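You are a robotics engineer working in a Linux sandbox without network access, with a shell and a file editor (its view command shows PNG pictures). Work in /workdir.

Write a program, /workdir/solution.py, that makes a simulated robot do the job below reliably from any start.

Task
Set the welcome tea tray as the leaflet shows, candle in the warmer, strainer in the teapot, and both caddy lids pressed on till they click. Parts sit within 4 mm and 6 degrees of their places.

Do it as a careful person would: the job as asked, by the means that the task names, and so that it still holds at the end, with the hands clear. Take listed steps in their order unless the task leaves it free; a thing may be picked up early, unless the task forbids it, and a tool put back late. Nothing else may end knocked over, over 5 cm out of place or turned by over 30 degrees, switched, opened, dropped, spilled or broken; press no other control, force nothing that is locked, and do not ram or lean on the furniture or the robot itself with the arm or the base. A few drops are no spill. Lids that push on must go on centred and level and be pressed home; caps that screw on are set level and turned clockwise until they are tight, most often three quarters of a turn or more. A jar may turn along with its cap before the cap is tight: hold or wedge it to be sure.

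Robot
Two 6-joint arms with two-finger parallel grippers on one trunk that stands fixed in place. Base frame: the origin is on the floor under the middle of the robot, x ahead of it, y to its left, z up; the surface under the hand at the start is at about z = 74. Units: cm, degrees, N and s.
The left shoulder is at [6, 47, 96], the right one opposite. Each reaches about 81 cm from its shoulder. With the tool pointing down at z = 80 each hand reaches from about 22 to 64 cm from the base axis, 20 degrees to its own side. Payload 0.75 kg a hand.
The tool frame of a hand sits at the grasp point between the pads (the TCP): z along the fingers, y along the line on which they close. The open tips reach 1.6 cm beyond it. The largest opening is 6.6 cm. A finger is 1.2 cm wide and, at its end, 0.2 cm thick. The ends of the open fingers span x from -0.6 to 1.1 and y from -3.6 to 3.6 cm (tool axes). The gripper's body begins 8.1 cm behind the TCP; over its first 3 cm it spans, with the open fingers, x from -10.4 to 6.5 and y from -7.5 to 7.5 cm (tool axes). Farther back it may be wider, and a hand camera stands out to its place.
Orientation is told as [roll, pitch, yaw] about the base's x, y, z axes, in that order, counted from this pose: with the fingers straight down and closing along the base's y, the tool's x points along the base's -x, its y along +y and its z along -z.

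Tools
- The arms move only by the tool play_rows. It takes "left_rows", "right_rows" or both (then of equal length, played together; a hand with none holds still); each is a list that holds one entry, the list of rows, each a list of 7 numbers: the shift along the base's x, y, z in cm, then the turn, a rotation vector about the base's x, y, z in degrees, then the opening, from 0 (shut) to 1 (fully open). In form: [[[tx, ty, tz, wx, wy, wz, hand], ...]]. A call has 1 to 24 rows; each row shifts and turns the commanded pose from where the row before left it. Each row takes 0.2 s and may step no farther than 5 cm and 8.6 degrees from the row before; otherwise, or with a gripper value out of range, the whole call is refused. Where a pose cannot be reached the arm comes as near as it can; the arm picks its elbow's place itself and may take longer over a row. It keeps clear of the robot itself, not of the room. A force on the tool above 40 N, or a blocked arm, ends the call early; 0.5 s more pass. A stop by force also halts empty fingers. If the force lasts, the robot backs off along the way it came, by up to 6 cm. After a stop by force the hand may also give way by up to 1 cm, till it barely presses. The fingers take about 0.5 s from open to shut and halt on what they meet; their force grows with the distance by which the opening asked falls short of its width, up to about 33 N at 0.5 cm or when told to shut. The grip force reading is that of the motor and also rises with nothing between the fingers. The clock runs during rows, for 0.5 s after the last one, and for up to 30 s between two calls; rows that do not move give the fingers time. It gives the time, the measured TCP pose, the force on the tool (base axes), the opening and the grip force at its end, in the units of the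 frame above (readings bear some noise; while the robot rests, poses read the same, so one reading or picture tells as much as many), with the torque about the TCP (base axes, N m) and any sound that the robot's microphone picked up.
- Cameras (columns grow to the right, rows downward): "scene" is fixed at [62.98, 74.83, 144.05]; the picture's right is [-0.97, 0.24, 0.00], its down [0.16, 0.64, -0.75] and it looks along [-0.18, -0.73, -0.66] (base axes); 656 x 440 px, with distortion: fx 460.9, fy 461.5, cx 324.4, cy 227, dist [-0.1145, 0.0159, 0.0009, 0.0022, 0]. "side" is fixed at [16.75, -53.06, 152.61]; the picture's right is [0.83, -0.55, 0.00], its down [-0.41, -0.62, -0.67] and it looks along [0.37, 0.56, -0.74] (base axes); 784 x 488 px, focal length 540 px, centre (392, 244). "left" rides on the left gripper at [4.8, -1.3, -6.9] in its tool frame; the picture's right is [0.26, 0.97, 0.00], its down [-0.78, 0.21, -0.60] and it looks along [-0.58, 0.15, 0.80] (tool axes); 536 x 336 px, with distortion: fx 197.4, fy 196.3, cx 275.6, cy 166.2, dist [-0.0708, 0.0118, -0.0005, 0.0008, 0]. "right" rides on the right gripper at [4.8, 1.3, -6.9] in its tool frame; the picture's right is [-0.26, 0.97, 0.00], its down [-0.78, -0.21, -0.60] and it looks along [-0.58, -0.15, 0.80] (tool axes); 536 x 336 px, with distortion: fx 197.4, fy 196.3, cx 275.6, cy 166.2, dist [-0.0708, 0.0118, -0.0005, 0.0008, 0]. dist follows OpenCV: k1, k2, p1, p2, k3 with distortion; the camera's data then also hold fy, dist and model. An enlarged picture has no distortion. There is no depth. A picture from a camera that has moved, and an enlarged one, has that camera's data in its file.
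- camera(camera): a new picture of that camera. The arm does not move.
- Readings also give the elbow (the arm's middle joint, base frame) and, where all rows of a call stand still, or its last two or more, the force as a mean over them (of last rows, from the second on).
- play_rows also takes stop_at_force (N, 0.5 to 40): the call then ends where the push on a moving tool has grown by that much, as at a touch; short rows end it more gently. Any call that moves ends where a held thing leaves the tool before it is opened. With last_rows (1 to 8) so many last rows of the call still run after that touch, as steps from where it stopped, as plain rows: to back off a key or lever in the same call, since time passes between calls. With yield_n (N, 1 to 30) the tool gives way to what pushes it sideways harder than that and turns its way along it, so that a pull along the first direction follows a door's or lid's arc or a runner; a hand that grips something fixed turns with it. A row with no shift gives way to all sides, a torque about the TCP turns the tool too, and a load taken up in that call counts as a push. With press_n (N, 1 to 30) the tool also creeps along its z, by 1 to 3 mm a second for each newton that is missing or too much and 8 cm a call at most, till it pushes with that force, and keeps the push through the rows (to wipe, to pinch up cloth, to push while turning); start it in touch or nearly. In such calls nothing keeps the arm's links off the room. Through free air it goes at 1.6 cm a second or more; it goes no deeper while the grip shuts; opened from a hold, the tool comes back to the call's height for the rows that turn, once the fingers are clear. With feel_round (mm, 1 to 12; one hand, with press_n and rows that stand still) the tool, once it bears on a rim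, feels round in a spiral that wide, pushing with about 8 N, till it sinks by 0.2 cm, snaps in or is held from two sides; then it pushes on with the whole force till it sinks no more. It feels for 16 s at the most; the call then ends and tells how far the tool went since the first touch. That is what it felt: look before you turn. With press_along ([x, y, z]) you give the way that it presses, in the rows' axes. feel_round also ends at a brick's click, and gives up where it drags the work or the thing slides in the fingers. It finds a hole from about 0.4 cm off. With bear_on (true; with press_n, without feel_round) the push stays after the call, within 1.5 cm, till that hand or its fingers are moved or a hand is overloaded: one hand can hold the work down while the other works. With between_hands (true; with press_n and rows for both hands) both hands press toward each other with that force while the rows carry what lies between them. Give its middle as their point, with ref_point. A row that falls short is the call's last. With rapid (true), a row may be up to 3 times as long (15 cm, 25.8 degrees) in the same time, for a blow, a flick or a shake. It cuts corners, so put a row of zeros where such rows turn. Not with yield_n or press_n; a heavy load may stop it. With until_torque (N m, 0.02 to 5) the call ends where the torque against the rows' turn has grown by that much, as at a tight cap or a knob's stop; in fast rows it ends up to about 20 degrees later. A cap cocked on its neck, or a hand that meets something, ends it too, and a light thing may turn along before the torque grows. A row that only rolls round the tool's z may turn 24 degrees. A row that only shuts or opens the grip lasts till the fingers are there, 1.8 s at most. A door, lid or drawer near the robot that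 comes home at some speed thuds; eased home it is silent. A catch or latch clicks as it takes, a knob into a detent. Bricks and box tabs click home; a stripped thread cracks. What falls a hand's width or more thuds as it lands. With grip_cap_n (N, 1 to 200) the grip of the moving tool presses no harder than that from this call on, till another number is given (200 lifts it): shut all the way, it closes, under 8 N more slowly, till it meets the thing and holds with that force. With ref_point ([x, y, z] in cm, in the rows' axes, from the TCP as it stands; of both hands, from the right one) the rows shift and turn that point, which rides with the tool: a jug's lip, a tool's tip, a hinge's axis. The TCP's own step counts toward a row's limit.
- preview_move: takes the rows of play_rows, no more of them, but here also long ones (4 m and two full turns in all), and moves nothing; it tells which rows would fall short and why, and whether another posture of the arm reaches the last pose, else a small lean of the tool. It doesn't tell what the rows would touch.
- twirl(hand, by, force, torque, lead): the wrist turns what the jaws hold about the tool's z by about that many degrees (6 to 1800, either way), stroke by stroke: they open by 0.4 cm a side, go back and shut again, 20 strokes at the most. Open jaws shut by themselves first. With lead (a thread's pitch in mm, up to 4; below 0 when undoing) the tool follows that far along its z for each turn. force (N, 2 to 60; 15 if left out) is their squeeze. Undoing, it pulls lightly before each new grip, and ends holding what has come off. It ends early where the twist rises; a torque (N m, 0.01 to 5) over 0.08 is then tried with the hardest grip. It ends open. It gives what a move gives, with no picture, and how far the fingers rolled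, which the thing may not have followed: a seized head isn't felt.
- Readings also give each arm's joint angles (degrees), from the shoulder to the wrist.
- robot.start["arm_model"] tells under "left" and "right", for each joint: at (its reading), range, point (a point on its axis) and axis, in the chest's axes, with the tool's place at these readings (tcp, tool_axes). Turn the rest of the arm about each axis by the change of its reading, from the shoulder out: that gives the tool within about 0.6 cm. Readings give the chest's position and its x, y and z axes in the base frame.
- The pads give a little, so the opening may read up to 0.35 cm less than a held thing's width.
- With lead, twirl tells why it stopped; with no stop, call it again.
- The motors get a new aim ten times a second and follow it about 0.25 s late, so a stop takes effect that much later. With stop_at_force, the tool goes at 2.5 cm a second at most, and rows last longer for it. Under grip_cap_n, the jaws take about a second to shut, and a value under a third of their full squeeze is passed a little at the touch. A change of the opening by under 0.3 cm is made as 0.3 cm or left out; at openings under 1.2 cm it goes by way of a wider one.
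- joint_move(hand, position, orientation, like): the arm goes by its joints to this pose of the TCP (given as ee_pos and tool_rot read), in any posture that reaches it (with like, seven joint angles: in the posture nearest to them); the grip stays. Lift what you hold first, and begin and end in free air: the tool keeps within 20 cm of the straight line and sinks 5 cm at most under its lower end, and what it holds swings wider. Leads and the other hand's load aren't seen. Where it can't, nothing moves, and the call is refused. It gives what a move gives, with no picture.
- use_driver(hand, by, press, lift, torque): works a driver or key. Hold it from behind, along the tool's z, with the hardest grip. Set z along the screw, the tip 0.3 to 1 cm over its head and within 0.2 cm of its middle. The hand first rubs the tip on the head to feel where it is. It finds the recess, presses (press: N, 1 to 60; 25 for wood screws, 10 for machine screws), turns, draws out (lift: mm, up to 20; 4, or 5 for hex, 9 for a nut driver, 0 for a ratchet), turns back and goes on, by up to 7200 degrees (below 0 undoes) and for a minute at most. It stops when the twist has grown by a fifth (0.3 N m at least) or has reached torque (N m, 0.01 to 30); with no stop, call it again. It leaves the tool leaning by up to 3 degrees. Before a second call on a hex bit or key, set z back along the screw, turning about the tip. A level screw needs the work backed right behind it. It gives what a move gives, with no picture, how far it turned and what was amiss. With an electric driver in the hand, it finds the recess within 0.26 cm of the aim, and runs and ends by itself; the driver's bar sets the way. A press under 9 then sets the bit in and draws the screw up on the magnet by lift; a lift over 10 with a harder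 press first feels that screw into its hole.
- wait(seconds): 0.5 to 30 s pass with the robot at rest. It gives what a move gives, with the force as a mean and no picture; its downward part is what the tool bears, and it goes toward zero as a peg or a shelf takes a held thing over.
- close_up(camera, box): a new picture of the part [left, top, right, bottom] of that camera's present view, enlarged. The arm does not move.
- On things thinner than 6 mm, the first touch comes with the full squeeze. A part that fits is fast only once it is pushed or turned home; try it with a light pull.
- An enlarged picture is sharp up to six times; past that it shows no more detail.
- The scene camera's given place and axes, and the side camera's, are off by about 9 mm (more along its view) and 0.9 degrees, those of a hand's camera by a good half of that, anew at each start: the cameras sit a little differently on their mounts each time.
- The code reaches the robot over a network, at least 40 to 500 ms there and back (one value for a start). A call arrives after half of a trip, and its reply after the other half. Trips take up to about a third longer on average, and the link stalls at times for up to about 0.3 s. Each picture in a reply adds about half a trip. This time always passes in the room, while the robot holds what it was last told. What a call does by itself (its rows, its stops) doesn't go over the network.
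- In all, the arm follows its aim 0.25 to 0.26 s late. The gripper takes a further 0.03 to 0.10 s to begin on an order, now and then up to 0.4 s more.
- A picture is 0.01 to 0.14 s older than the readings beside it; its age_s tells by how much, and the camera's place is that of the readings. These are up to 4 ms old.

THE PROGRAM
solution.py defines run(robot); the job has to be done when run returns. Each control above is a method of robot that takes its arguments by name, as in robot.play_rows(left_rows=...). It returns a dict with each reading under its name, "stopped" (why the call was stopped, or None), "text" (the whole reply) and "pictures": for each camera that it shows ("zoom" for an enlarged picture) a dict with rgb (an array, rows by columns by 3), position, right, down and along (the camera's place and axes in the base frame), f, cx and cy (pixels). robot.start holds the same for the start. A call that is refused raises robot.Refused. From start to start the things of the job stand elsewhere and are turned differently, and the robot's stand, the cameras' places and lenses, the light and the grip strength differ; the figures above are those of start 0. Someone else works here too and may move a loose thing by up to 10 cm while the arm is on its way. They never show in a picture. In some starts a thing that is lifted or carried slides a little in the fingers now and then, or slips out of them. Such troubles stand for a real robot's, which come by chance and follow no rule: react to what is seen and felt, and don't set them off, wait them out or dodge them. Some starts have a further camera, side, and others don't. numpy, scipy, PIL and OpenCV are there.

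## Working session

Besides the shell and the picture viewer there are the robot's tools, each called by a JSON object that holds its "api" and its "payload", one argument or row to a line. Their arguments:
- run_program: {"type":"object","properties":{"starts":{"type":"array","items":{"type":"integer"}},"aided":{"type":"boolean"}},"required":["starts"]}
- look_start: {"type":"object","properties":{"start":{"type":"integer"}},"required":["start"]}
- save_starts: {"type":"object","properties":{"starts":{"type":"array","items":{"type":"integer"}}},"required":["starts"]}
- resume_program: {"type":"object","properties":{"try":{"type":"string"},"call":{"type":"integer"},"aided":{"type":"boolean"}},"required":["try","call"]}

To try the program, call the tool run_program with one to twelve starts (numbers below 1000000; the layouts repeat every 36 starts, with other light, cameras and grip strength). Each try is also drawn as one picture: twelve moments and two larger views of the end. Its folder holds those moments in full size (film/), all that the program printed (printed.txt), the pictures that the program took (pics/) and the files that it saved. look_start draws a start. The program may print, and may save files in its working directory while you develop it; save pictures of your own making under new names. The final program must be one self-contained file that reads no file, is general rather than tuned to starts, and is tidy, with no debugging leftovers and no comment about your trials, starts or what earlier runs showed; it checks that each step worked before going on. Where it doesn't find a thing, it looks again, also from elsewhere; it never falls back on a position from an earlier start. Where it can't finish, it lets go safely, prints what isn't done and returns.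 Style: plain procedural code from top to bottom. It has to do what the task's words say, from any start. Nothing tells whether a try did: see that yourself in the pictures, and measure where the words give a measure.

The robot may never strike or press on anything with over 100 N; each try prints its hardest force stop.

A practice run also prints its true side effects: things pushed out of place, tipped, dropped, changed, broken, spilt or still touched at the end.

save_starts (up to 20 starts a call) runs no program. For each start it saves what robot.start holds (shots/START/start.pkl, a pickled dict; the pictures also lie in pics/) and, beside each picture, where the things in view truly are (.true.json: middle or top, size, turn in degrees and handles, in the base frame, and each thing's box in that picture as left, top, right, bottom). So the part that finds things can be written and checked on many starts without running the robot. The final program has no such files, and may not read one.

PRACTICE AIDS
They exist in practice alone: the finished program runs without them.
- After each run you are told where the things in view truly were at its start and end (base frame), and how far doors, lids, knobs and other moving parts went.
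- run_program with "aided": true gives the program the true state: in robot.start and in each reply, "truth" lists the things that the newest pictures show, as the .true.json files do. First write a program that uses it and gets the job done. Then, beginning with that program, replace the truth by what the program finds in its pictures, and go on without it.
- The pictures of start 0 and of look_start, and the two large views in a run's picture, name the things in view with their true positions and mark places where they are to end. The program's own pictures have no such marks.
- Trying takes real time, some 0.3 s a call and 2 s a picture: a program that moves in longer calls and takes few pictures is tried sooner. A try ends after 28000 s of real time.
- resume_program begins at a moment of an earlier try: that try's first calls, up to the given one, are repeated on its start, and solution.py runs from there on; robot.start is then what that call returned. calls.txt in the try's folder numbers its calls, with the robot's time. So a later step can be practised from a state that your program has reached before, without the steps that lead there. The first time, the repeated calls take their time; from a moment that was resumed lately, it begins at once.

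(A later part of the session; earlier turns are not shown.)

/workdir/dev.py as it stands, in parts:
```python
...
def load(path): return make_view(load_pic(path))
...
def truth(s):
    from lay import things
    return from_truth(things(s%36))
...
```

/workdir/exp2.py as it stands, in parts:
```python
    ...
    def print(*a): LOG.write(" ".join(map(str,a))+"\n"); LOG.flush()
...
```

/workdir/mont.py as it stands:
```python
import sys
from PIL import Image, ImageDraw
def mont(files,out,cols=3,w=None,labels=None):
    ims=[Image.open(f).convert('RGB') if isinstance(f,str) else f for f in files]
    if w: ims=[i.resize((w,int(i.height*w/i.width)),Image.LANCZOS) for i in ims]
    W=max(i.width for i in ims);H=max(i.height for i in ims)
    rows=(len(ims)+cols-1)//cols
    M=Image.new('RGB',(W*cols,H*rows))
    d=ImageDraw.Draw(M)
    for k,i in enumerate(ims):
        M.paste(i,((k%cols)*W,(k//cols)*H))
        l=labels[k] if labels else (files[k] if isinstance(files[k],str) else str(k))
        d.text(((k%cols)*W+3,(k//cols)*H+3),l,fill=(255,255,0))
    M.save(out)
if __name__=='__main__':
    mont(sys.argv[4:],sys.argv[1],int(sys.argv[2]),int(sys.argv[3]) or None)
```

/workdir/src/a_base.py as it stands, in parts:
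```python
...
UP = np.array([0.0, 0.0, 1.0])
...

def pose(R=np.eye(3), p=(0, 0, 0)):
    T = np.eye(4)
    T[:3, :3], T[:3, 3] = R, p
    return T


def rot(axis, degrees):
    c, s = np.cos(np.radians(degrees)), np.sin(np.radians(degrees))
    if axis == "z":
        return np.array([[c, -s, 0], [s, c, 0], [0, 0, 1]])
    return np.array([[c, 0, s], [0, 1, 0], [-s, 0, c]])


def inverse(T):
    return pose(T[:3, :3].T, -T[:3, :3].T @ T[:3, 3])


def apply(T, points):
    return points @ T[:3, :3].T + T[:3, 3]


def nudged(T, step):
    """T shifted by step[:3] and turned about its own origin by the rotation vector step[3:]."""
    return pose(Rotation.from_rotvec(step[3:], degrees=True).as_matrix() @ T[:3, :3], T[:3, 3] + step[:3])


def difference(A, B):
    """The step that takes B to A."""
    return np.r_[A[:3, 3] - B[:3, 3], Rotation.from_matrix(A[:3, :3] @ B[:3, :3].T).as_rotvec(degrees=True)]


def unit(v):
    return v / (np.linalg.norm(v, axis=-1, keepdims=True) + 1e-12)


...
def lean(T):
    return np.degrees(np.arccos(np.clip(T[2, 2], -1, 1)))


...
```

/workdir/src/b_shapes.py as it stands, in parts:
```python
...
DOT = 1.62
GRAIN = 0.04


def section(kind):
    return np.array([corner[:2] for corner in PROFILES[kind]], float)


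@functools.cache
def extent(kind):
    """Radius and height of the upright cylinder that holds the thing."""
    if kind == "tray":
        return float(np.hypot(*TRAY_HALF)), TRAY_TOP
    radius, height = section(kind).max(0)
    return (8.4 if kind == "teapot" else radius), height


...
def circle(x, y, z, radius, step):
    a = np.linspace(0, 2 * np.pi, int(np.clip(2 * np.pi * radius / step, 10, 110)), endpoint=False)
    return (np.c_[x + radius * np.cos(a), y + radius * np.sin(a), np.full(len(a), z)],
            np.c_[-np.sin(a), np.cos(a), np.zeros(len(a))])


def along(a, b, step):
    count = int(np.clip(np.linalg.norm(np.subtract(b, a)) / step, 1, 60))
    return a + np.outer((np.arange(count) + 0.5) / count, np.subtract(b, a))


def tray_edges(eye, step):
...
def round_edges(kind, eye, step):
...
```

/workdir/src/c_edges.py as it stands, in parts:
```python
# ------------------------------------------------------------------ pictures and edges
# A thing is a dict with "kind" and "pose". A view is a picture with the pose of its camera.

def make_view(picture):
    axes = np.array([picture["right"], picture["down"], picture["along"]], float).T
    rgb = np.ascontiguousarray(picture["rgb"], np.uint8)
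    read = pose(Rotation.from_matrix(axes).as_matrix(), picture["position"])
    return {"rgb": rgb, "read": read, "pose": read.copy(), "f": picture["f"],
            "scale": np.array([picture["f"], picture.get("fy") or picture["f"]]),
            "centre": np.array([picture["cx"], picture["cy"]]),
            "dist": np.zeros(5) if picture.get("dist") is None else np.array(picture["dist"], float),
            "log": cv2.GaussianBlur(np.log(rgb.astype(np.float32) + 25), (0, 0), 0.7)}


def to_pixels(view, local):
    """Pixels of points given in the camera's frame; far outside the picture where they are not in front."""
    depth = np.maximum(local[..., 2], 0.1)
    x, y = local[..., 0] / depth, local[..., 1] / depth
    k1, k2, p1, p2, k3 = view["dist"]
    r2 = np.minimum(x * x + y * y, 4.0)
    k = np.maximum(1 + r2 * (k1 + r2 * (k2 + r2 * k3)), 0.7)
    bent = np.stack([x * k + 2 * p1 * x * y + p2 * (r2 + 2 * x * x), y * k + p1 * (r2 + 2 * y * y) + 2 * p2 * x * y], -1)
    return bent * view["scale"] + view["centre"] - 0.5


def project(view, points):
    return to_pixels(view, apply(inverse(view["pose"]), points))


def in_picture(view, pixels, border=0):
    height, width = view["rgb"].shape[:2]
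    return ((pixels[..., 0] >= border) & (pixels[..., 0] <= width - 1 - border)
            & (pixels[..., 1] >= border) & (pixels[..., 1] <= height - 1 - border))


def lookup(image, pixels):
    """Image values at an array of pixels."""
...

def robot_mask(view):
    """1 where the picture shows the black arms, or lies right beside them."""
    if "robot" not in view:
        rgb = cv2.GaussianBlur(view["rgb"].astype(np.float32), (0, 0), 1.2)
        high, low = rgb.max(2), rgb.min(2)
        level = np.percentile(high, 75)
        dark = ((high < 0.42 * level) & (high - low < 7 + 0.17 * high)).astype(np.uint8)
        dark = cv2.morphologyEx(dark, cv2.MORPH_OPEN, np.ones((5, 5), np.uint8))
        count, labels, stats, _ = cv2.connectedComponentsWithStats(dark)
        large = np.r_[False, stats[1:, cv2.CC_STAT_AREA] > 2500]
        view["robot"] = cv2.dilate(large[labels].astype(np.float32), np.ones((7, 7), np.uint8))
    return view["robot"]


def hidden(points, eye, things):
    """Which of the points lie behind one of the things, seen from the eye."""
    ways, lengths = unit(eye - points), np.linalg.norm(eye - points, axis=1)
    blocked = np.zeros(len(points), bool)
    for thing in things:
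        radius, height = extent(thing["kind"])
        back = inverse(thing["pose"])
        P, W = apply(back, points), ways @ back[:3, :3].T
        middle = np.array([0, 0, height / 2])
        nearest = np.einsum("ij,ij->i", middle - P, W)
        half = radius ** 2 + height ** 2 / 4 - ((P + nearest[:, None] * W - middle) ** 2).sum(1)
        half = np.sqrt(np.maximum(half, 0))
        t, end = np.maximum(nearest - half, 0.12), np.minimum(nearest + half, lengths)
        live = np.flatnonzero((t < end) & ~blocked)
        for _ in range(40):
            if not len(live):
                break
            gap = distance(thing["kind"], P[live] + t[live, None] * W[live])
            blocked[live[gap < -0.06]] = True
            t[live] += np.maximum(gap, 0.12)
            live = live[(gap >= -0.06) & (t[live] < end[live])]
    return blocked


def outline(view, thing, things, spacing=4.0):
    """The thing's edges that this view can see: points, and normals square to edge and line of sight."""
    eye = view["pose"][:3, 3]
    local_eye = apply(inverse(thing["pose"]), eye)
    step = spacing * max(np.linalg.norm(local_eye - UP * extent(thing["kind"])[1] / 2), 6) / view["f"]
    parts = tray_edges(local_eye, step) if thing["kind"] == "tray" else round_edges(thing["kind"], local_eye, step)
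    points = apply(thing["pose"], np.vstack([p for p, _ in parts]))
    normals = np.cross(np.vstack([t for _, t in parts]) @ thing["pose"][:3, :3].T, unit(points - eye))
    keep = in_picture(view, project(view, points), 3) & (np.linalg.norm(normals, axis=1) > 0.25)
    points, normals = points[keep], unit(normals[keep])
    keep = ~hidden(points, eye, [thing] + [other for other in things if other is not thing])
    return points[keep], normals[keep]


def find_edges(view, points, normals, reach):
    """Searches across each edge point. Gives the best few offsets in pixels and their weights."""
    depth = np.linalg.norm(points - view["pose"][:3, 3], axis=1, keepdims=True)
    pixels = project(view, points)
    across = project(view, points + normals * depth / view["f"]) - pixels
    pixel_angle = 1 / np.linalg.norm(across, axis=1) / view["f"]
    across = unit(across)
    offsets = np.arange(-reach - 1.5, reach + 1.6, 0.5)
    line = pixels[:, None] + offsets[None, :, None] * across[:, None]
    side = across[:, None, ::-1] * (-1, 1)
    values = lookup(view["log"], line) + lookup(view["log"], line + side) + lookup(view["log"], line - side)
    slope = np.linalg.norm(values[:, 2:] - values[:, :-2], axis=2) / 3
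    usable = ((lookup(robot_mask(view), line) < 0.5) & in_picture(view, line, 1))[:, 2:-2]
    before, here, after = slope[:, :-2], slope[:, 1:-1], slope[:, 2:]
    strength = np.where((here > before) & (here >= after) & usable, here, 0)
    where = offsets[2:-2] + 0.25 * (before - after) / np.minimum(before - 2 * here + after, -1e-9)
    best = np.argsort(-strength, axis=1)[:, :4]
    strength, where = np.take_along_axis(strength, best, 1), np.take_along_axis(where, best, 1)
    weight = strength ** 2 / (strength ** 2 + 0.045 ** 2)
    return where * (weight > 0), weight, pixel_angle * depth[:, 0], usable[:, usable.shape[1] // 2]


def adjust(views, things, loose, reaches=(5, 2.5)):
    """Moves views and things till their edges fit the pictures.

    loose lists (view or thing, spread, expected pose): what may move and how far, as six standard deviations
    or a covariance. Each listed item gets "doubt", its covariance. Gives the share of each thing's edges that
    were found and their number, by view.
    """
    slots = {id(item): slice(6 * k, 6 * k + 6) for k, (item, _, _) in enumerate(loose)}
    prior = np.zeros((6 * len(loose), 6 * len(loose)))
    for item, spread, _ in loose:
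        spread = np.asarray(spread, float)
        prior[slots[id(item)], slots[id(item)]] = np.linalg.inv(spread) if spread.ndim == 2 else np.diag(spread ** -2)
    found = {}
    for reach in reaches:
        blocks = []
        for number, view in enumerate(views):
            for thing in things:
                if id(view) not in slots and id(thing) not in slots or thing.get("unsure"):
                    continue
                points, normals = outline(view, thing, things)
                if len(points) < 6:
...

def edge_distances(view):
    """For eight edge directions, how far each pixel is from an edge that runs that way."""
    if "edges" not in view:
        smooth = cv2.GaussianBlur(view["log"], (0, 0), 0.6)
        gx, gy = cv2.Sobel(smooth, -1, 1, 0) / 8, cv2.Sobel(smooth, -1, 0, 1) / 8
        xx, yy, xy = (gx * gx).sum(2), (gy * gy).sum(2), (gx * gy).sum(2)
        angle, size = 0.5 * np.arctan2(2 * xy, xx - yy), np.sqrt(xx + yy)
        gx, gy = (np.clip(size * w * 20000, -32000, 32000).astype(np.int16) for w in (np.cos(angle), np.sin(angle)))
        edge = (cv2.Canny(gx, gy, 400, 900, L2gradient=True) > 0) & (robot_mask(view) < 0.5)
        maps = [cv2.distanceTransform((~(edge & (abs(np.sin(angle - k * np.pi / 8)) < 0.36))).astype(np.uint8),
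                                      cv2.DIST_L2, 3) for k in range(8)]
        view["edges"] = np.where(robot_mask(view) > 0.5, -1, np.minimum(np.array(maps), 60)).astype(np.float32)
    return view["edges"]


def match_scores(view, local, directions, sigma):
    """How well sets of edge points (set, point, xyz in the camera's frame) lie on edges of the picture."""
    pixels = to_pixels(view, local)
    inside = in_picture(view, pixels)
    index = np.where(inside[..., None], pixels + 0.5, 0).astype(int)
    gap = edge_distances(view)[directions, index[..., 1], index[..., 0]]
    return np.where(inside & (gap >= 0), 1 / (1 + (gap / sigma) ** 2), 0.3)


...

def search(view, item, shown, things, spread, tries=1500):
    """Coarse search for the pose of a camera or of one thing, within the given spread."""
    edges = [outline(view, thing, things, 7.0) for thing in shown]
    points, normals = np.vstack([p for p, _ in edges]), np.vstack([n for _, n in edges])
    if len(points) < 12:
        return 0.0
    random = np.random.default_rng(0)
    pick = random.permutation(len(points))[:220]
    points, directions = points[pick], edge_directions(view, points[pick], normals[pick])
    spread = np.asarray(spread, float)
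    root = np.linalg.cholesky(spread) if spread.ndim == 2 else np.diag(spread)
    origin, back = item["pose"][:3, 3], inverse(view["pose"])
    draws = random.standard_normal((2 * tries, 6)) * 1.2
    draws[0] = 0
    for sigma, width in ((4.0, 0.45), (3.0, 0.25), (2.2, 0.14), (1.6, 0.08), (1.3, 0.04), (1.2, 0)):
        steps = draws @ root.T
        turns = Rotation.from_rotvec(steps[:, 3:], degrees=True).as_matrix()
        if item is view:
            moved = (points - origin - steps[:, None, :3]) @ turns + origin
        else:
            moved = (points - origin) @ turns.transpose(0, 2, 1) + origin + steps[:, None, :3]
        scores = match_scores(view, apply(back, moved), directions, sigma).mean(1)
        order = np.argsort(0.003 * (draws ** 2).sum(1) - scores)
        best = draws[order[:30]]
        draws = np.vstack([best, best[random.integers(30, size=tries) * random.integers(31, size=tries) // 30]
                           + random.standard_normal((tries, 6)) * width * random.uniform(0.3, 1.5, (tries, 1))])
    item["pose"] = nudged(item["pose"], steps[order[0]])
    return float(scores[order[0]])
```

```bash
cd /workdir && python3 - <<'E'
s=open('src/a_base.py').read()
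a=s.index('def pose('); b=s.index('def inverse(')
s=s[:a]+'''def pose(R=np.eye(3), p=(0, 0, 0)):
    T = np.zeros(np.shape(R)[:-2] + (4, 4))
    T[..., :3, :3], T[..., :3, 3], T[..., 3, 3] = R, p, 1
    return T


def rot(axis, degrees):
    c, s = np.cos(np.radians(degrees)), np.sin(np.radians(degrees))
    i, j, k = (0, 1, 2) if axis == "z" else (2, 0, 1)
    R = np.zeros(np.shape(degrees) + (3, 3))
    R[..., i, i], R[..., i, j], R[..., j, i], R[..., j, j], R[..., k, k] = c, -s, s, c, 1
    return R


'''+s[b:]
s=s.replace('''def apply(T, points):
    return points @ T[:3, :3].T + T[:3, 3]
''','''def apply(T, points):
    """Points moved by one pose, or a list of points moved by each of several poses."""
    return points @ T[..., :3, :3].swapaxes(-1, -2) + (T[:3, 3] if T.ndim == 2 else T[..., None, :3, 3])
''')
s+='''

def raised(T, height):
    return pose(T[..., :3, :3], T[..., :3, 3] + UP * height)


def levelled(T):
    """T turned about its origin, the shortest way, till its z points up."""
    turn = unit(np.cross(T[:3, 2], UP)) * lean(T)
    return nudged(T, np.r_[0, 0, 0, turn])
'''
open('src/a_base.py','w').write(s)

s=open('src/b_shapes.py').read()
s=s.replace('''GRAIN = 0.04
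''','''GRAIN = 0.04

# A finger in the tool frame. Cross sections: z, x from and to, inner and outer face beyond half the opening.
FINGER = np.array([(1.6, -0.12, 0.98, -0.05, 0.15), (-3.3, -1.95, 1.9, 0.4, 2.4), (-4.7, -2.6, 2.9, 0.55, 2.85),
                   (-7.2, -2.3, 2.3, 0.7, 2.85)])
# Its three edges that the hand's camera sees against the background.
FINGER_EDGES = np.array([[(-0.14, -0.08, 1.6), (-2.32, 0.52, -4.43)], [(0.76, 0.18, 1.6), (1.52, 1.72, -2.06)],
                         [(-0.1, -0.07, 1.6), (1.0, -0.06, 1.6)]])
# The rest of the hand as balls (x, y, z, radius): rail, motor, wrist, camera, and the box on its stalk.
BALLS = np.array([(x, y, -8.4, 1.4) for x in (-1.7, 1.7) for y in np.linspace(-6.4, 6.4, 7)]
                 + [(-1.3, 0, -11.5, 3.2), (0, 0, -15.5, 3.2), (0, 0, -20, 4.0)]
                 + [(5.3, y, -8.1, 1.1) for y in (-1.3, 1.3)]
                 + [(x, y, z, 1.4) for x, z in ((-5.5, -12), (-8, -11.7), (-10.1, -10.8)) for y in (-1.1, 1.1)])
OPEN = 6.6
''')
s+='''

def finger_edges(step):
    parts = []
    for side in (-1, 1):
        for a, b in (FINGER_EDGES + (0, OPEN / 2, 0)) * (1, side, 1):
            line = along(a, b, step)
            parts.append((line, np.tile(unit(b - a), (len(line), 1))))
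    return parts


def finger_sections(heights, width):
    """The corners of both fingers' cross sections at these heights: (finger, height, corner, xyz)."""
    x0, x1, y0, y1 = (np.interp(-heights, -FINGER[:, 0], FINGER[:, k]) for k in range(1, 5))
    corners = np.array([(x, y + width / 2, heights) for x, y in ((x0, y0), (x1, y0), (x1, y1), (x0, y1))])
    return np.array([corners.transpose(2, 0, 1) * (1, side, 1) for side in (-1, 1)])
'''
open('src/b_shapes.py','w').write(s)

s=open('src/c_edges.py').read()
a=s.index('def make_view('); b=s.index('def to_pixels(')
s=s[:a]+'''def make_view(picture):
    axes = np.array([picture["right"], picture["down"], picture["along"]], float).T
    rgb = np.ascontiguousarray(picture["rgb"], np.uint8)
    read = pose(Rotation.from_matrix(axes).as_matrix(), picture["position"])
    return {"rgb": rgb, "read": read, "pose": read.copy(), "f": picture["f"],
            "scale": np.array([picture["f"], picture.get("fy") or picture["f"]]),
            "centre": np.array([picture["cx"], picture["cy"]]),
            "dist": np.zeros(5) if picture.get("dist") is None else np.array(picture["dist"], float),
            "log": cv2.GaussianBlur(np.log(rgb.astype(np.float32) + 25), (0, 0), 0.7),
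            "fingers": np.full(rgb.shape[:2], FAR, np.float32)}


'''+s[b:]
s=s.replace('''# A thing is a dict with "kind" and "pose". A view is a picture with the pose of its camera.
''','''# A thing is a dict with "name", "kind" and "pose". A view is a picture with the pose of its camera.

FAR = 500.0

''')
a=s.index('def robot_mask('); b=s.index('def hidden(')
s=s[:a]+'''def draw_fingers(view, mount, width):
    """Notes for each pixel of a hand's view how far away the finger is that shows there."""
    sections = apply(inverse(mount), finger_sections(np.linspace(1.6, -7.2, 23), width))
    for piece in np.concatenate([sections[:, :-1], sections[:, 1:]], 2).swapaxes(0, 1).reshape(-1, 8, 3):
        if piece[:, 2].min() > 0.5:
            hull = cv2.convexHull(np.rint(to_pixels(view, piece)).astype(np.int32))
            cv2.fillConvexPoly(view["fingers"], hull, float(np.linalg.norm(piece, axis=1).mean() - 0.3))
    view["fingers"] = cv2.erode(view["fingers"], np.ones((7, 7), np.uint8))


def in_sight(view, points, pixels):
    """Which points lie in the picture and are not behind the fingers."""
    return in_picture(view, pixels, 1) & (lookup(view["fingers"], pixels)
                                          > np.linalg.norm(points - view["pose"][:3, 3], axis=-1))


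'''+s[b:]
a=s.index('def outline('); b=s.index('def edge_distances(')
s=s[:a]+'''def outline(view, thing, things, spacing=4.0):
    """The thing's edges that this view can see: points, and normals square to edge and line of sight."""
    eye, kind = view["pose"][:3, 3], thing["kind"]
    local_eye = apply(inverse(thing["pose"]), eye)
    step = spacing * max(np.linalg.norm(local_eye) - 2, 6) / view["f"]
    parts = (finger_edges(step) if kind == "fingers" else tray_edges(local_eye, step) if kind == "tray"
             else round_edges(kind, local_eye, step))
    points = apply(thing["pose"], np.vstack([p for p, _ in parts]))
    normals = np.cross(np.vstack([t for _, t in parts]) @ thing["pose"][:3, :3].T, unit(points - eye))
    keep = in_sight(view, points, project(view, points)) & (np.linalg.norm(normals, axis=1) > 0.25)
    points, normals = points[keep], unit(normals[keep])
    if kind != "fingers" and len(points):
        keep = ~hidden(points, eye, [thing] + [other for other in things if other is not thing])
        points, normals = points[keep], normals[keep]
    return points, normals


def find_edges(view, points, normals, reach):
    """Searches across each edge point. Gives the best few offsets in pixels, their weights and a pixel's size."""
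    depth = np.linalg.norm(points - view["pose"][:3, 3], axis=1, keepdims=True)
    pixels = project(view, points)
    across = project(view, points + normals * depth / view["f"]) - pixels
    size = depth[:, 0] / np.linalg.norm(across, axis=1) / view["f"]
    across = unit(across)
    offsets = np.arange(-reach - 1.5, reach + 1.6, 0.5)
    line = pixels[:, None] + offsets[None, :, None] * across[:, None]
    side = across[:, None, ::-1] * (-1, 1)
    values = lookup(view["log"], line) + lookup(view["log"], line + side) + lookup(view["log"], line - side)
    slope = np.linalg.norm(values[:, 2:] - values[:, :-2], axis=2) / 3
    before, here, after = slope[:, :-2], slope[:, 1:-1], slope[:, 2:]
    strength = np.where((here > before) & (here >= after) & in_sight(view, points[:, None], line[:, 2:-2]), here, 0)
    where = offsets[2:-2] + 0.25 * (before - after) / np.minimum(before - 2 * here + after, -1e-9)
    best = np.argsort(-strength, axis=1)[:, :4]
    strength, where = np.take_along_axis(strength, best, 1), np.take_along_axis(where, best, 1)
    weight = strength ** 2 / (strength ** 2 + 0.04 ** 2)
    return where * (weight > 0), weight, size


def fit_edges(view, shown, things, loose, expected, doubt, reaches=(4, 2)):
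    """Moves the loose items (things, or the view itself) till the edges of the shown things fit the picture.

    expected and doubt are the items' poses and their joint covariance as known before. Gives the covariance
    afterwards and, by name, the share of each shown thing's edge points that were found and their number.
    """
    slots = {id(item): slice(6 * k, 6 * k + 6) for k, item in enumerate(loose)}
    prior, found = np.linalg.inv(doubt), {}
    for reach in reaches:
        blocks = []
        for thing in shown:
            points, normals = outline(view, thing, things)
            if len(points) < 6:
                continue
            where, weight, size = find_edges(view, points, normals, reach)
            J = np.zeros((len(points), len(prior)))
            for item, sign in ((view, -1), (thing, 1)):
                if id(item) in slots:
                    lever = np.radians(np.cross(points - item["pose"][:3, 3], normals))
                    J[:, slots[id(item)]] = sign * np.c_[normals, lever] / size[:, None]
            trust = np.full(len(points), min(1, 60 / len(points)) ** 0.5 / 4)
            blocks.append((J, where, weight, trust, thing["name"]))
        if not blocks:
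            break
        J, where, weight, trust = (np.concatenate([block[k] for block in blocks]) for k in range(4))
        start = np.concatenate([difference(item["pose"], before) for item, before in zip(loose, expected)])
        step, finest = np.zeros(len(prior)), max(reach / 6, 0.5)
        for sigma in np.r_[np.geomspace(reach / 2, finest, 6), finest, finest]:
            miss = where - (J @ step)[:, None]
            share = weight ** 2 * np.exp(-0.5 * (miss / sigma) ** 2)
            share *= (trust / (share.sum(1) + 0.12) / sigma ** 2)[:, None]
            A = (J * share.sum(1, keepdims=True)).T @ J + prior
            step += np.linalg.solve(A, J.T @ (share * miss).sum(1) - prior @ (start + step))
        doubt = np.linalg.inv(A)
        for item in loose:
            item["pose"] = nudged(item["pose"], step[slots[id(item)]])
        found = {name: (float(((abs(where - (J @ step)[:, None]) < 1.0) * weight).max(1).mean()), len(J))
                 for J, where, weight, _, name in blocks}
    return doubt, found


'''+s[b:]
s=s.replace('''& (robot_mask(view) < 0.5)
''','''
''').replace('''L2gradient=True) > 0) 
''','''L2gradient=True) > 0)
''').replace('edge = (cv2.Canny(gx, gy, 400, 900, L2gradient=True) > 0)','edge = cv2.Canny(gx, gy, 400, 900, L2gradient=True) > 0')
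s=s.replace('''np.where(robot_mask(view) > 0.5, -1, np.minimum(np.array(maps), 60)).astype(np.float32)''','''np.minimum(np.array(maps), 60).astype(np.float16)''')
s=s.replace('''    gap = edge_distances(view)[directions, index[..., 1], index[..., 0]]
    return np.where(inside & (gap >= 0), 1 / (1 + (gap / sigma) ** 2), 0.3)''','''    gap = edge_distances(view)[directions, index[..., 1], index[..., 0]].astype(np.float32)
    inside &= view["fingers"][index[..., 1], index[..., 0]] > np.linalg.norm(local, axis=-1)
    return np.where(inside, 1 / (1 + (gap / sigma) ** 2), 0.3)''')
s=s.replace('''def search(view, item, shown, things, spread, tries=1500):
    """Coarse search for the pose of a camera or of one thing, within the given spread."""''','''def search(view, item, shown, things, doubt, tries=800):
    """Coarse search for the pose of the view or of one thing, as far afield as the covariance says."""''')
s=s.replace('''    spread = np.asarray(spread, float)
    root = np.linalg.cholesky(spread) if spread.ndim == 2 else np.diag(spread)
''','''    root = np.linalg.cholesky(doubt)
''').replace('[:220]','[:160]')
s=s.rstrip()+'\n'
open('src/c_edges.py','w').write(s)
E
cat > src/d_arms.py <<'E'


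# ------------------------------------------------------------------ the arms
# The motors sag and stick, so each joint is told more than it is to go: ARMS keeps what it was last told ("aim"),
# where it reads ("q") and by how much it sags. "errors" are what the cameras tell about the readings: six joint
# offsets, and six numbers of slack in the tool's own frame.

HANDS = ("left", "right")
SIDE = {"left": -1, "right": 1}
SHOULDER = {"left": np.array([6.0, 47.0, 96.0]), "right": np.array([6.0, -47.0, 96.0])}
UPPER_ARM, BEND, FOREARM, HAND = np.hypot(30, 6), np.degrees(np.arctan2(6, 30)), 30.0, 20.0
LOWEST = np.array([-170, -100, 19, -170, 10, -170])
HIGHEST = np.array([170, 69.8, 170, 170, 122, 170])
SAG = np.array([0, 1.1, 0.6, 0, 0.1, 0])
STICK = np.array([0.12, 0.75, 0.45, 0.2, 0.25, 0.5])
DOWN = np.diag([-1.0, 1.0, -1.0])
TIP = np.array([0.43, 0, 1.6])
ARMS = {}


class Trouble(Exception):
    """A step did not go as planned."""


def arm_poses(hand, q):
    """The elbow's place and the tool's pose for joint angles."""
    waist = rot("z", SIDE[hand] * q[..., 0])
    elbow = SHOULDER[hand] + (waist @ rot("y", q[..., 1] + BEND))[..., 2] * UPPER_ARM
    forearm = waist @ rot("y", q[..., 1] + q[..., 2])
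    R = forearm @ rot("z", SIDE[hand] * q[..., 3]) @ rot("y", q[..., 4]) @ rot("z", SIDE[hand] * q[..., 5])
    return elbow, pose(R, elbow + forearm[..., 2] * FOREARM + R[..., 2] * HAND)


def joint_angles(hand, T):
    """Joint angles for tool poses; the arm is straight where a pose is too far."""
    x, y, z = np.moveaxis(T[..., :3, 3] - HAND * T[..., :3, 2] - SHOULDER[hand], -1, 0)
    elbow = np.arccos(np.clip((x * x + y * y + z * z - UPPER_ARM ** 2 - FOREARM ** 2) / (2 * UPPER_ARM * FOREARM), -1, 1))
    shoulder = np.arctan2(np.hypot(x, y), z) - np.arctan2(FOREARM * np.sin(elbow), UPPER_ARM + FOREARM * np.cos(elbow))
    waist, shoulder, elbow = np.degrees([np.arctan2(y, x), shoulder, elbow])
    M = (rot("z", waist) @ rot("y", shoulder + elbow)).swapaxes(-1, -2) @ T[..., :3, :3]
    twist, pitch, roll = np.degrees([np.arctan2(M[..., 1, 2], M[..., 0, 2]), np.arccos(np.clip(M[..., 2, 2], -1, 1)),
                                     np.arctan2(M[..., 2, 1], -M[..., 2, 0])])
    return np.stack([SIDE[hand] * waist, shoulder - BEND, elbow + BEND, SIDE[hand] * twist, pitch, SIDE[hand] * roll], -1)


def true_tool(hand, q=None, errors=None):
    """Where the fingers truly are at these readings."""
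    errors = ARMS[hand]["errors"] if errors is None else errors
    return arm_poses(hand, (ARMS[hand]["q"] if q is None else q) + errors[:6])[1] @ nudged(np.eye(4), errors[6:])


def readings_for(hand, T):
    """The readings at which the fingers truly have these poses."""
    errors = ARMS[hand]["errors"]
    return joint_angles(hand, T @ inverse(nudged(np.eye(4), errors[6:]))) - errors[:6]


def within_reach(hand, T):
    """Readings for the pose, or for the nearest one toward the shoulder that the arm can take."""
    back = unit((SHOULDER[hand] - T[:3, 3] + HAND * T[:3, 2]) * (1, 1, 0))
    q = readings_for(hand, pose(np.tile(T[:3, :3], (200, 1, 1)), T[:3, 3] + np.outer(np.arange(200) * 0.05, back)))
    return np.clip(q[np.argmax((q[:, 2] >= LOWEST[2]) & (q[:, 1] <= HIGHEST[1]))], LOWEST - 3, HIGHEST + 3)


def tool_pose(place, azimuth, tilt=0.0):
    """Fingers down, closing level, then tilted toward the azimuth. The camera is on the far side from it."""
    return pose(rot("z", azimuth) @ rot("y", -tilt) @ DOWN, place)


def take_readings(reply):
    for hand, arm in ARMS.items():
        if hand + "_ee_pos" not in reply:
            continue
        R = Rotation.from_euler("xyz", reply[hand + "_tool_rot"], degrees=True).as_matrix() @ DOWN
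        arm["read"], arm["width"] = pose(R, reply[hand + "_ee_pos"]), reply[hand + "_width"]
        q = np.delete(np.array(reply[hand + "_joint angles"], float), 2)
        poses = arm_poses(hand, q + np.vstack([np.zeros(6), 0.1 * np.eye(6)]))[1]
        weights = np.array([30, 30, 30, 8, 8, 8])
        J = np.array([difference(T, poses[0]) * 10 * weights for T in poses[1:]]).T
        arm["q"] = q + np.linalg.solve(J.T @ J + 100 * np.eye(6), J.T @ (difference(arm["read"], poses[0]) * weights))
    return reply


def eased(length):
    """Positions along a way, a step of 1 at the most, that speed up and slow down gently."""
    count = 2
    while True:
        k = np.arange(count)
        steps = np.minimum(1, np.minimum(0.2 + 0.3 * k, 0.06 + 0.1 * k[::-1] + 0.045 * k[::-1] ** 2))
        if steps.sum() >= length:
            return np.cumsum(steps) * length / steps.sum()
        count += 1


def rows_through(hand, aims, pace):
    """Rows that take the arm through these aims, in calls of at most 24, each with the aim at its end."""
    fine = np.vstack([np.linspace(a, b, 8, endpoint=False) for a, b in zip(aims, aims[1:])] + [aims[-1]])
    poses = arm_poses(hand, fine)[1]
    shifts = np.linalg.norm(np.diff(poses[:, :3, 3], axis=0), axis=1)
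    turns = Rotation.from_matrix(poses[1:, :3, :3] @ poses[:-1, :3, :3].swapaxes(1, 2)).magnitude()
    sizes = np.max([shifts / 4.3, np.degrees(turns) / 7.6, abs(np.diff(fine, axis=0)).max(1) / 12], 0)
    way = np.r_[0, np.cumsum(sizes / pace + 1e-9)]
    count = int(way[-1] / 19.5) + 1
    calls, last = [], poses[0]
    for k in range(count):
        marks = k * way[-1] / count + eased(way[-1] / count)
        q = np.array([np.interp(marks, way, fine[:, j]) for j in range(6)]).T
        rows = []
        for T in arm_poses(hand, q)[1]:
            rows.append(difference(T, last).tolist() + [ARMS[hand]["opening"]])
            last = T
        calls.append((rows, q[-1]))
    return calls


def play(robot, hand, rows, **options):
    reply = take_readings(robot.play_rows(**{hand + "_rows": [rows]}, **options))
    if reply["stopped"]:
        ARMS[hand]["aim"], ARMS[hand]["astray"] = ARMS[hand]["q"] - ARMS[hand]["sag"], True
    return reply


def move(robot, hand, way, pace=1.0, free=True):
    """Takes the joints through these readings. Only a move through free air tells about the sag."""
    arm = ARMS[hand]
    start, lead, aims = arm["q"], arm["aim"] - arm["q"] + arm["sag"], [arm["aim"]]
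    for before, q in zip([start] + list(way), way):
        moving = abs(q - before) > 0.02
        lead = np.where(moving, STICK * np.sign(q - before), lead)
        if before is start:
            aims.append(start - arm["sag"] + lead)
        aims.append(np.clip(q - arm["sag"] + lead, LOWEST - 4, HIGHEST + (4, 0.1, 4, 4, 4, 4)))
    for rows, aim in rows_through(hand, aims, pace):
        arm["aim"] = aim
        reply = play(robot, hand, rows)
        if reply["stopped"]:
            raise Trouble(f"the {hand} arm was stopped: {reply['stopped']}")
    if free:
        lag = arm["q"] - arm["aim"]
        followed = moving & ((arm["q"] - start) * np.sign(lead) > 0.03) | (abs(q - start) > 3)
        arm["sag"] = np.where(followed, lag + lead.clip(-STICK, STICK), np.clip(arm["sag"], lag - STICK, lag + STICK))
        short = moving & ~followed
        arm["sag"] = np.where(short, lag + np.sign(lead) * (STICK - 0.08), arm["sag"])
    return reply


def straight_way(hand, start, goal):
    step = difference(goal, start)
    count = int(max(np.linalg.norm(step[:3]) / 1.5, np.linalg.norm(step[3:]) / 8)) + 1
    return [within_reach(hand, nudged(start, step * k / count)) for k in range(1, count + 1)]


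def way_to(hand, goal, point):
    """A straight way that brings a point of the tool to its place in the goal; if short, with the wrist at rest."""
    q, place = ARMS[hand]["q"].copy(), apply(goal, point)
    if np.linalg.norm(apply(true_tool(hand), point) - place) < 2:
        for _ in range(4):
            places = apply(true_tool(hand, q + np.vstack([np.zeros(6), 0.1 * np.eye(6)[:3]])), point[None])[:, 0]
            J = (places[1:] - places[0]).T * 10
            q[:3] += np.linalg.solve(J.T @ J + 2e-4 * np.eye(3), J.T @ (place - places[0]))
        T = true_tool(hand, q)
        if (np.linalg.norm(difference(T, goal)[3:]) < 1.8 and np.linalg.norm(apply(T, point) - place) < 0.03
                and q[2] > LOWEST[2] - 3 and q[1] < HIGHEST[1] + 0.3):
            return [q]
    return straight_way(hand, true_tool(hand), goal)


def steer(robot, hand, goal, point, sideways=0.05, upward=0.12, tries=6):
    """Moves till the point of the tool reads as near to its place as asked. Gives what is left over."""
    for attempt in range(tries + 1):
        miss = apply(true_tool(hand), point) - apply(goal, point)
        turn = np.linalg.norm(difference(true_tool(hand), goal)[3:])
        if attempt == tries or np.hypot(*miss[:2]) < sideways and abs(miss[2]) < upward and turn < 2.2:
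            return miss
        move(robot, hand, way_to(hand, goal, point), 0.5)


def set_fingers(robot, hand, width, force=200):
    ARMS[hand]["opening"] = float(np.clip(width / OPEN, 0, 1))
    return play(robot, hand, [[0, 0, 0, 0, 0, 0, ARMS[hand]["opening"]]] * 2, grip_cap_n=force)


def go_by_joints(robot, hand, T):
    """A move to a pose that is given outright, so that the arm's aim is known again."""
    arm, q = ARMS[hand], joint_angles(hand, T)
    angles = Rotation.from_matrix(T[:3, :3] @ DOWN).as_euler("xyz", degrees=True)
    take_readings(robot.joint_move(hand=hand, position=T[:3, 3].tolist(), orientation=angles.tolist(),
                                   like=np.insert(q, 2, 0).tolist()))
    arm.update(aim=q, sag=SAG.copy(), astray=False)
E
python3 - <<'E'
import pickle
d=pickle.load(open('/workdir/shots/3/start.pkl','rb')); print({k:(v if k not in('pictures','arm_model','text') else '..') for k,v in d.items()}); print(d['arm_model']['right'])
E
cat runs/008_start0/calls.txt | head -8 | cut -c1-250
```

```text
{'stopped': None, 'text': '..', 't': 0.0, 'left_ee_pos': [27.58, 8.82, 107.81], 'left_tool_rot': [1.1, 0.7, -0.1], 'left_contact_force': [1.0, -0.3, 0.0], 'left_torque': [-0.05, -0.01, 0.01], 'left_width': 6.6, 'left_grip_force': 0.2, 'left_joint angles': [60.5, 17.6, 0.0, 62.8, 0.1, 101.0, 60.3], 'left_elbow': [13.3, 34.2, 122.79], 'right_ee_pos': [31.84, -15.33, 105.54], 'right_tool_rot': [-0.8, 0.7, 0.3], 'right_contact_force': [0.5, 1.6, 0.2], 'right_torque': [-0.01, 0.0, 0.03], 'right_width': 6.6, 'right_grip_force': 0.1, 'right_joint angles': [50.8, 10.4, 0.0, 77.5, 0.1, 93.2, 50.4], 'right_elbow': [13.11, -38.29, 124.41], 'chest position': [-0.0, -0.0, 95.98], 'chest axes': [[1.0, 0.0, 0.0], [0.0, 1.0, 0.0], [0.0, 0.0, 1.0]], 'pictures':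 '..', 'arm_model': '..'}
{'at': [50.75, 10.43, 0.0, 77.5, 0.09, 93.19, 50.37], 'range': [[-175.0, 175.0], [-104.0, 70.0], [0.0, 0.0], [2.0, 178.0], [-175.0, 175.0], [-105.0, 126.0], [-175.0, 175.0]], 'point': [[6.0, -47.0, -4.81], [6.0, -47.0, 0.0], [6.0, -47.0, 0.0], [13.14, -38.26, 28.43], [25.79, -22.78, 29.15], [32.11, -15.04, 29.51], [31.97, -15.19, 19.04]], 'axis': [[0.0, 0.0, 1.0], [-0.7744, 0.6326, 0.0], [0.0, 0.0, 0.0], [-0.7744, 0.6326, 0.0], [0.6322, 0.7739, 0.0361], [-0.7745, 0.6326, 0.0016], [-0.0136, -0.0141, -0.9998]], 'slides': [False, False, False, False, False, False, False], 'tcp': [31.84, -15.32, 9.54], 'tool_axes': [[-0.9999, -0.006, 0.0129], [-0.0062, 0.9999, -0.014], [-0.0128, -0.0141, -0.9998]]}
1 1.1 s joint_move
2 2.2 s joint_move
3 4.5 s play_rows
4 10.2 s play_rows
5 15.4 s play_rows
6 15.7 s close_up
7 18.3 s play_rows
8 18.6 s close_up
```

```bash
cd /workdir && export OMP_NUM_THREADS=1 OPENBLAS_NUM_THREADS=1 && cat > /tmp/c1.py <<'E'
exec(open('/workdir/dev.py').read())
import collections
PROBES={"warmer":[(1,.4),(3,.8),(4.59,2),(4.22,3)],"candle":[(.8,1.6),(1.4,1.6)],"ring":[(2.5,.87),(4,.87)],"teapot":[(4.66,4.75),(4.15,5.82),(2.8,7.4)],"strainer":[(2.35,2),(2.3,5),(2.75,4.18),(2.19,4)],"lid":[(1.7,1.31),(2.3,1.13)],"green":[(2.19,.7),(2.19,4.1)],"red":[(2.19,.7),(2.19,4.1)],"cap":[(.8,1.6),(1.7,1.6)],"cup":[(2.75,5.2),(2.78,3.5),(2.55,4.4)],"milk":[(1.2,2.5),(1.5,2.5)]}
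D=collections.defaultdict(list); TT=[]
for s in range(36):
    d=pickle.load(open(f'shots/{s}/start.pkl','rb')); T=truth(s); tr=[t for t in T if t['kind']=='tray'][0]
    for h in ('left','right'):
        v=make_view(d['pictures'][h]); M=inverse(pose(Rotation.from_euler('xyz',d[h+'_tool_rot'],degrees=True).as_matrix()@DOWN,d[h+'_ee_pos']))@v['read']
        draw_fingers(v,M,6.6); v['fingers']=cv2.erode(v['fingers'],np.ones((21,21),np.uint8))
        C=np.diag(np.square([1,1,1,3,3,3.])); search(v,v,T,T,C,2500); _,f=fit_edges(v,T,T,[v],[v['read']],C)
        sc=np.average([a for a,b in f.values()],weights=[b for a,b in f.values()])
        if sc<.55: print('bad',s,h,sc); continue
        L=np.log(v['rgb'].astype(np.float32)+8); col=lambda c:np.stack([c[...,0]-c[...,1],c[...,2]-c[...,1],c.mean(-1)],-1)
        def get(P,TT=T):
            k=in_sight(v,P,project(v,P)); P=P[k]; P=P[~hidden(P,v['pose'][:3,3],TT)]; return col(lookup(L,project(v,P)))
        G=np.mgrid[30:72:1.,-40:40:1.,74:75].reshape(3,-1).T; c=get(G); tab=np.median(c,0); TT.append(np.r_[tab,np.percentile(abs(c-tab),80,0)])
        for t in T:
            key=t['name'] if t['name'] in PROBES else t['kind']
            if key=='tray':
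                for nm,P in (('deck',np.mgrid[-13:13:1.,-2:-1:.5,1.56:2].reshape(3,-1).T),('floor',circle(-8,3.6,.82,3,.5)[0]),('gdot',circle(3,5,.82,.7,.3)[0]),('rdot',circle(10.1,5,.82,.7,.3)[0])):
                    c=get(apply(t['pose'],P))
                    if len(c)>5: D[nm].append(np.median(c,0)-tab)
                continue
            c=get(apply(t['pose'],np.vstack([circle(0,0,z,r,.4)[0] for r,z in PROBES[key]])))
            if len(c)>8: D[key].append(np.median(c,0)-tab)
for k,v in list(D.items())+[('table',TT)]: v=np.array(v); print(k.ljust(9),len(v),np.median(v,0),v.min(0),v.max(0))
E
time python3 /tmp/c1.py
```

```text
Traceback (most recent call last):
  File "/tmp/c1.py", line 11, in <module>
    sc=np.average([a for a,b in f.values()],weights=[b for a,b in f.values()])
ZeroDivisionError: Weights sum to zero, can't be normalized

real	0m11.466s
user	0m10.767s
sys	0m0.659s
```

```bash
cd /workdir && export OMP_NUM_THREADS=1 OPENBLAS_NUM_THREADS=1 && sed -i 's/sc=np.average(\[a for a,b in f.values()\],weights=\[b for a,b in f.values()\])/sc=np.average([a for a,b in f.values()],weights=[b for a,b in f.values()]) if f else 0/' /tmp/c1.py && time python3 /tmp/c1.py; python3 mont.py /tmp/g.png 5 320 $(for s in 1 3 5 8 11 14 17 19 22 25 28 30 33 35 12; do echo shots/$s/pics/000_right.png; done) $(for s in 1 5 11 19 28; do echo shots/$s/pics/000_left.png; done)
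```

```text
bad 13 right 0
deck      55 [ 0.23 -0.1  -0.5 ] [ 0.19 -0.14 -0.56] [ 0.27 -0.05 -0.41]
floor     41 [ 0.17 -0.23  0.13] [-0.04 -0.25 -1.17] [0.19 0.04 0.21]
warmer    47 [-0.16 -0.01 -0.19] [-0.2  -0.04 -0.46] [-0.08  0.04  0.34]
candle    45 [-0.02  0.04  0.6 ] [-0.06  0.02  0.35] [0.05 0.11 0.68]
ring      46 [-0.04  0.09  0.13] [-0.05  0.08 -0.14] [-0.03  0.11  0.36]
teapot    36 [-0.17  0.    0.13] [-0.18 -0.01  0.07] [-0.15  0.01  0.24]
strainer  60 [-0.03  0.09  0.44] [-0.06  0.06 -0.26] [0.05 0.12 0.76]
lid       55 [-0.17  0.01  0.3 ] [-0.21 -0.   -0.  ] [-0.14  0.03  0.42]
red       47 [ 0.39 -0.02 -0.73] [ 0.03 -0.05 -1.23] [ 0.78  0.04 -0.02]
cup       74 [-0.03  0.05  0.26] [-0.07  0.01 -1.37] [-0.01  0.08  0.48]
milk      94 [-0.37  0.5  -0.14] [-0.56  0.3  -0.51] [-0.12  0.61  0.31]
green     47 [-0.22 -0.18 -0.76] [-0.45 -0.3  -1.3 ] [-0.05  0.06 -0.05]
cap       83 [ 0.17 -0.66 -0.28] [-0.05 -0.71 -1.5 ] [0.2  0.09 0.59]
gdot      14 [-0.5  -0.3  -0.36] [-0.52 -0.31 -0.39] [-0.48 -0.28 -0.33]
rdot      16 [ 0.85  0.   -0.42] [ 0.71 -0.02 -0.47] [ 0.89  0.02 -0.35]
table     71 [ 0.04 -0.11  4.83  0.01  0.02  0.16] [-0.05 -0.15  4.55  0.01  0.01  0.11] [ 0.1  -0.02  5.1   0.11  0.17  0.25]
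real	0m31.643s
user	0m30.280s
sys	0m1.349s
```

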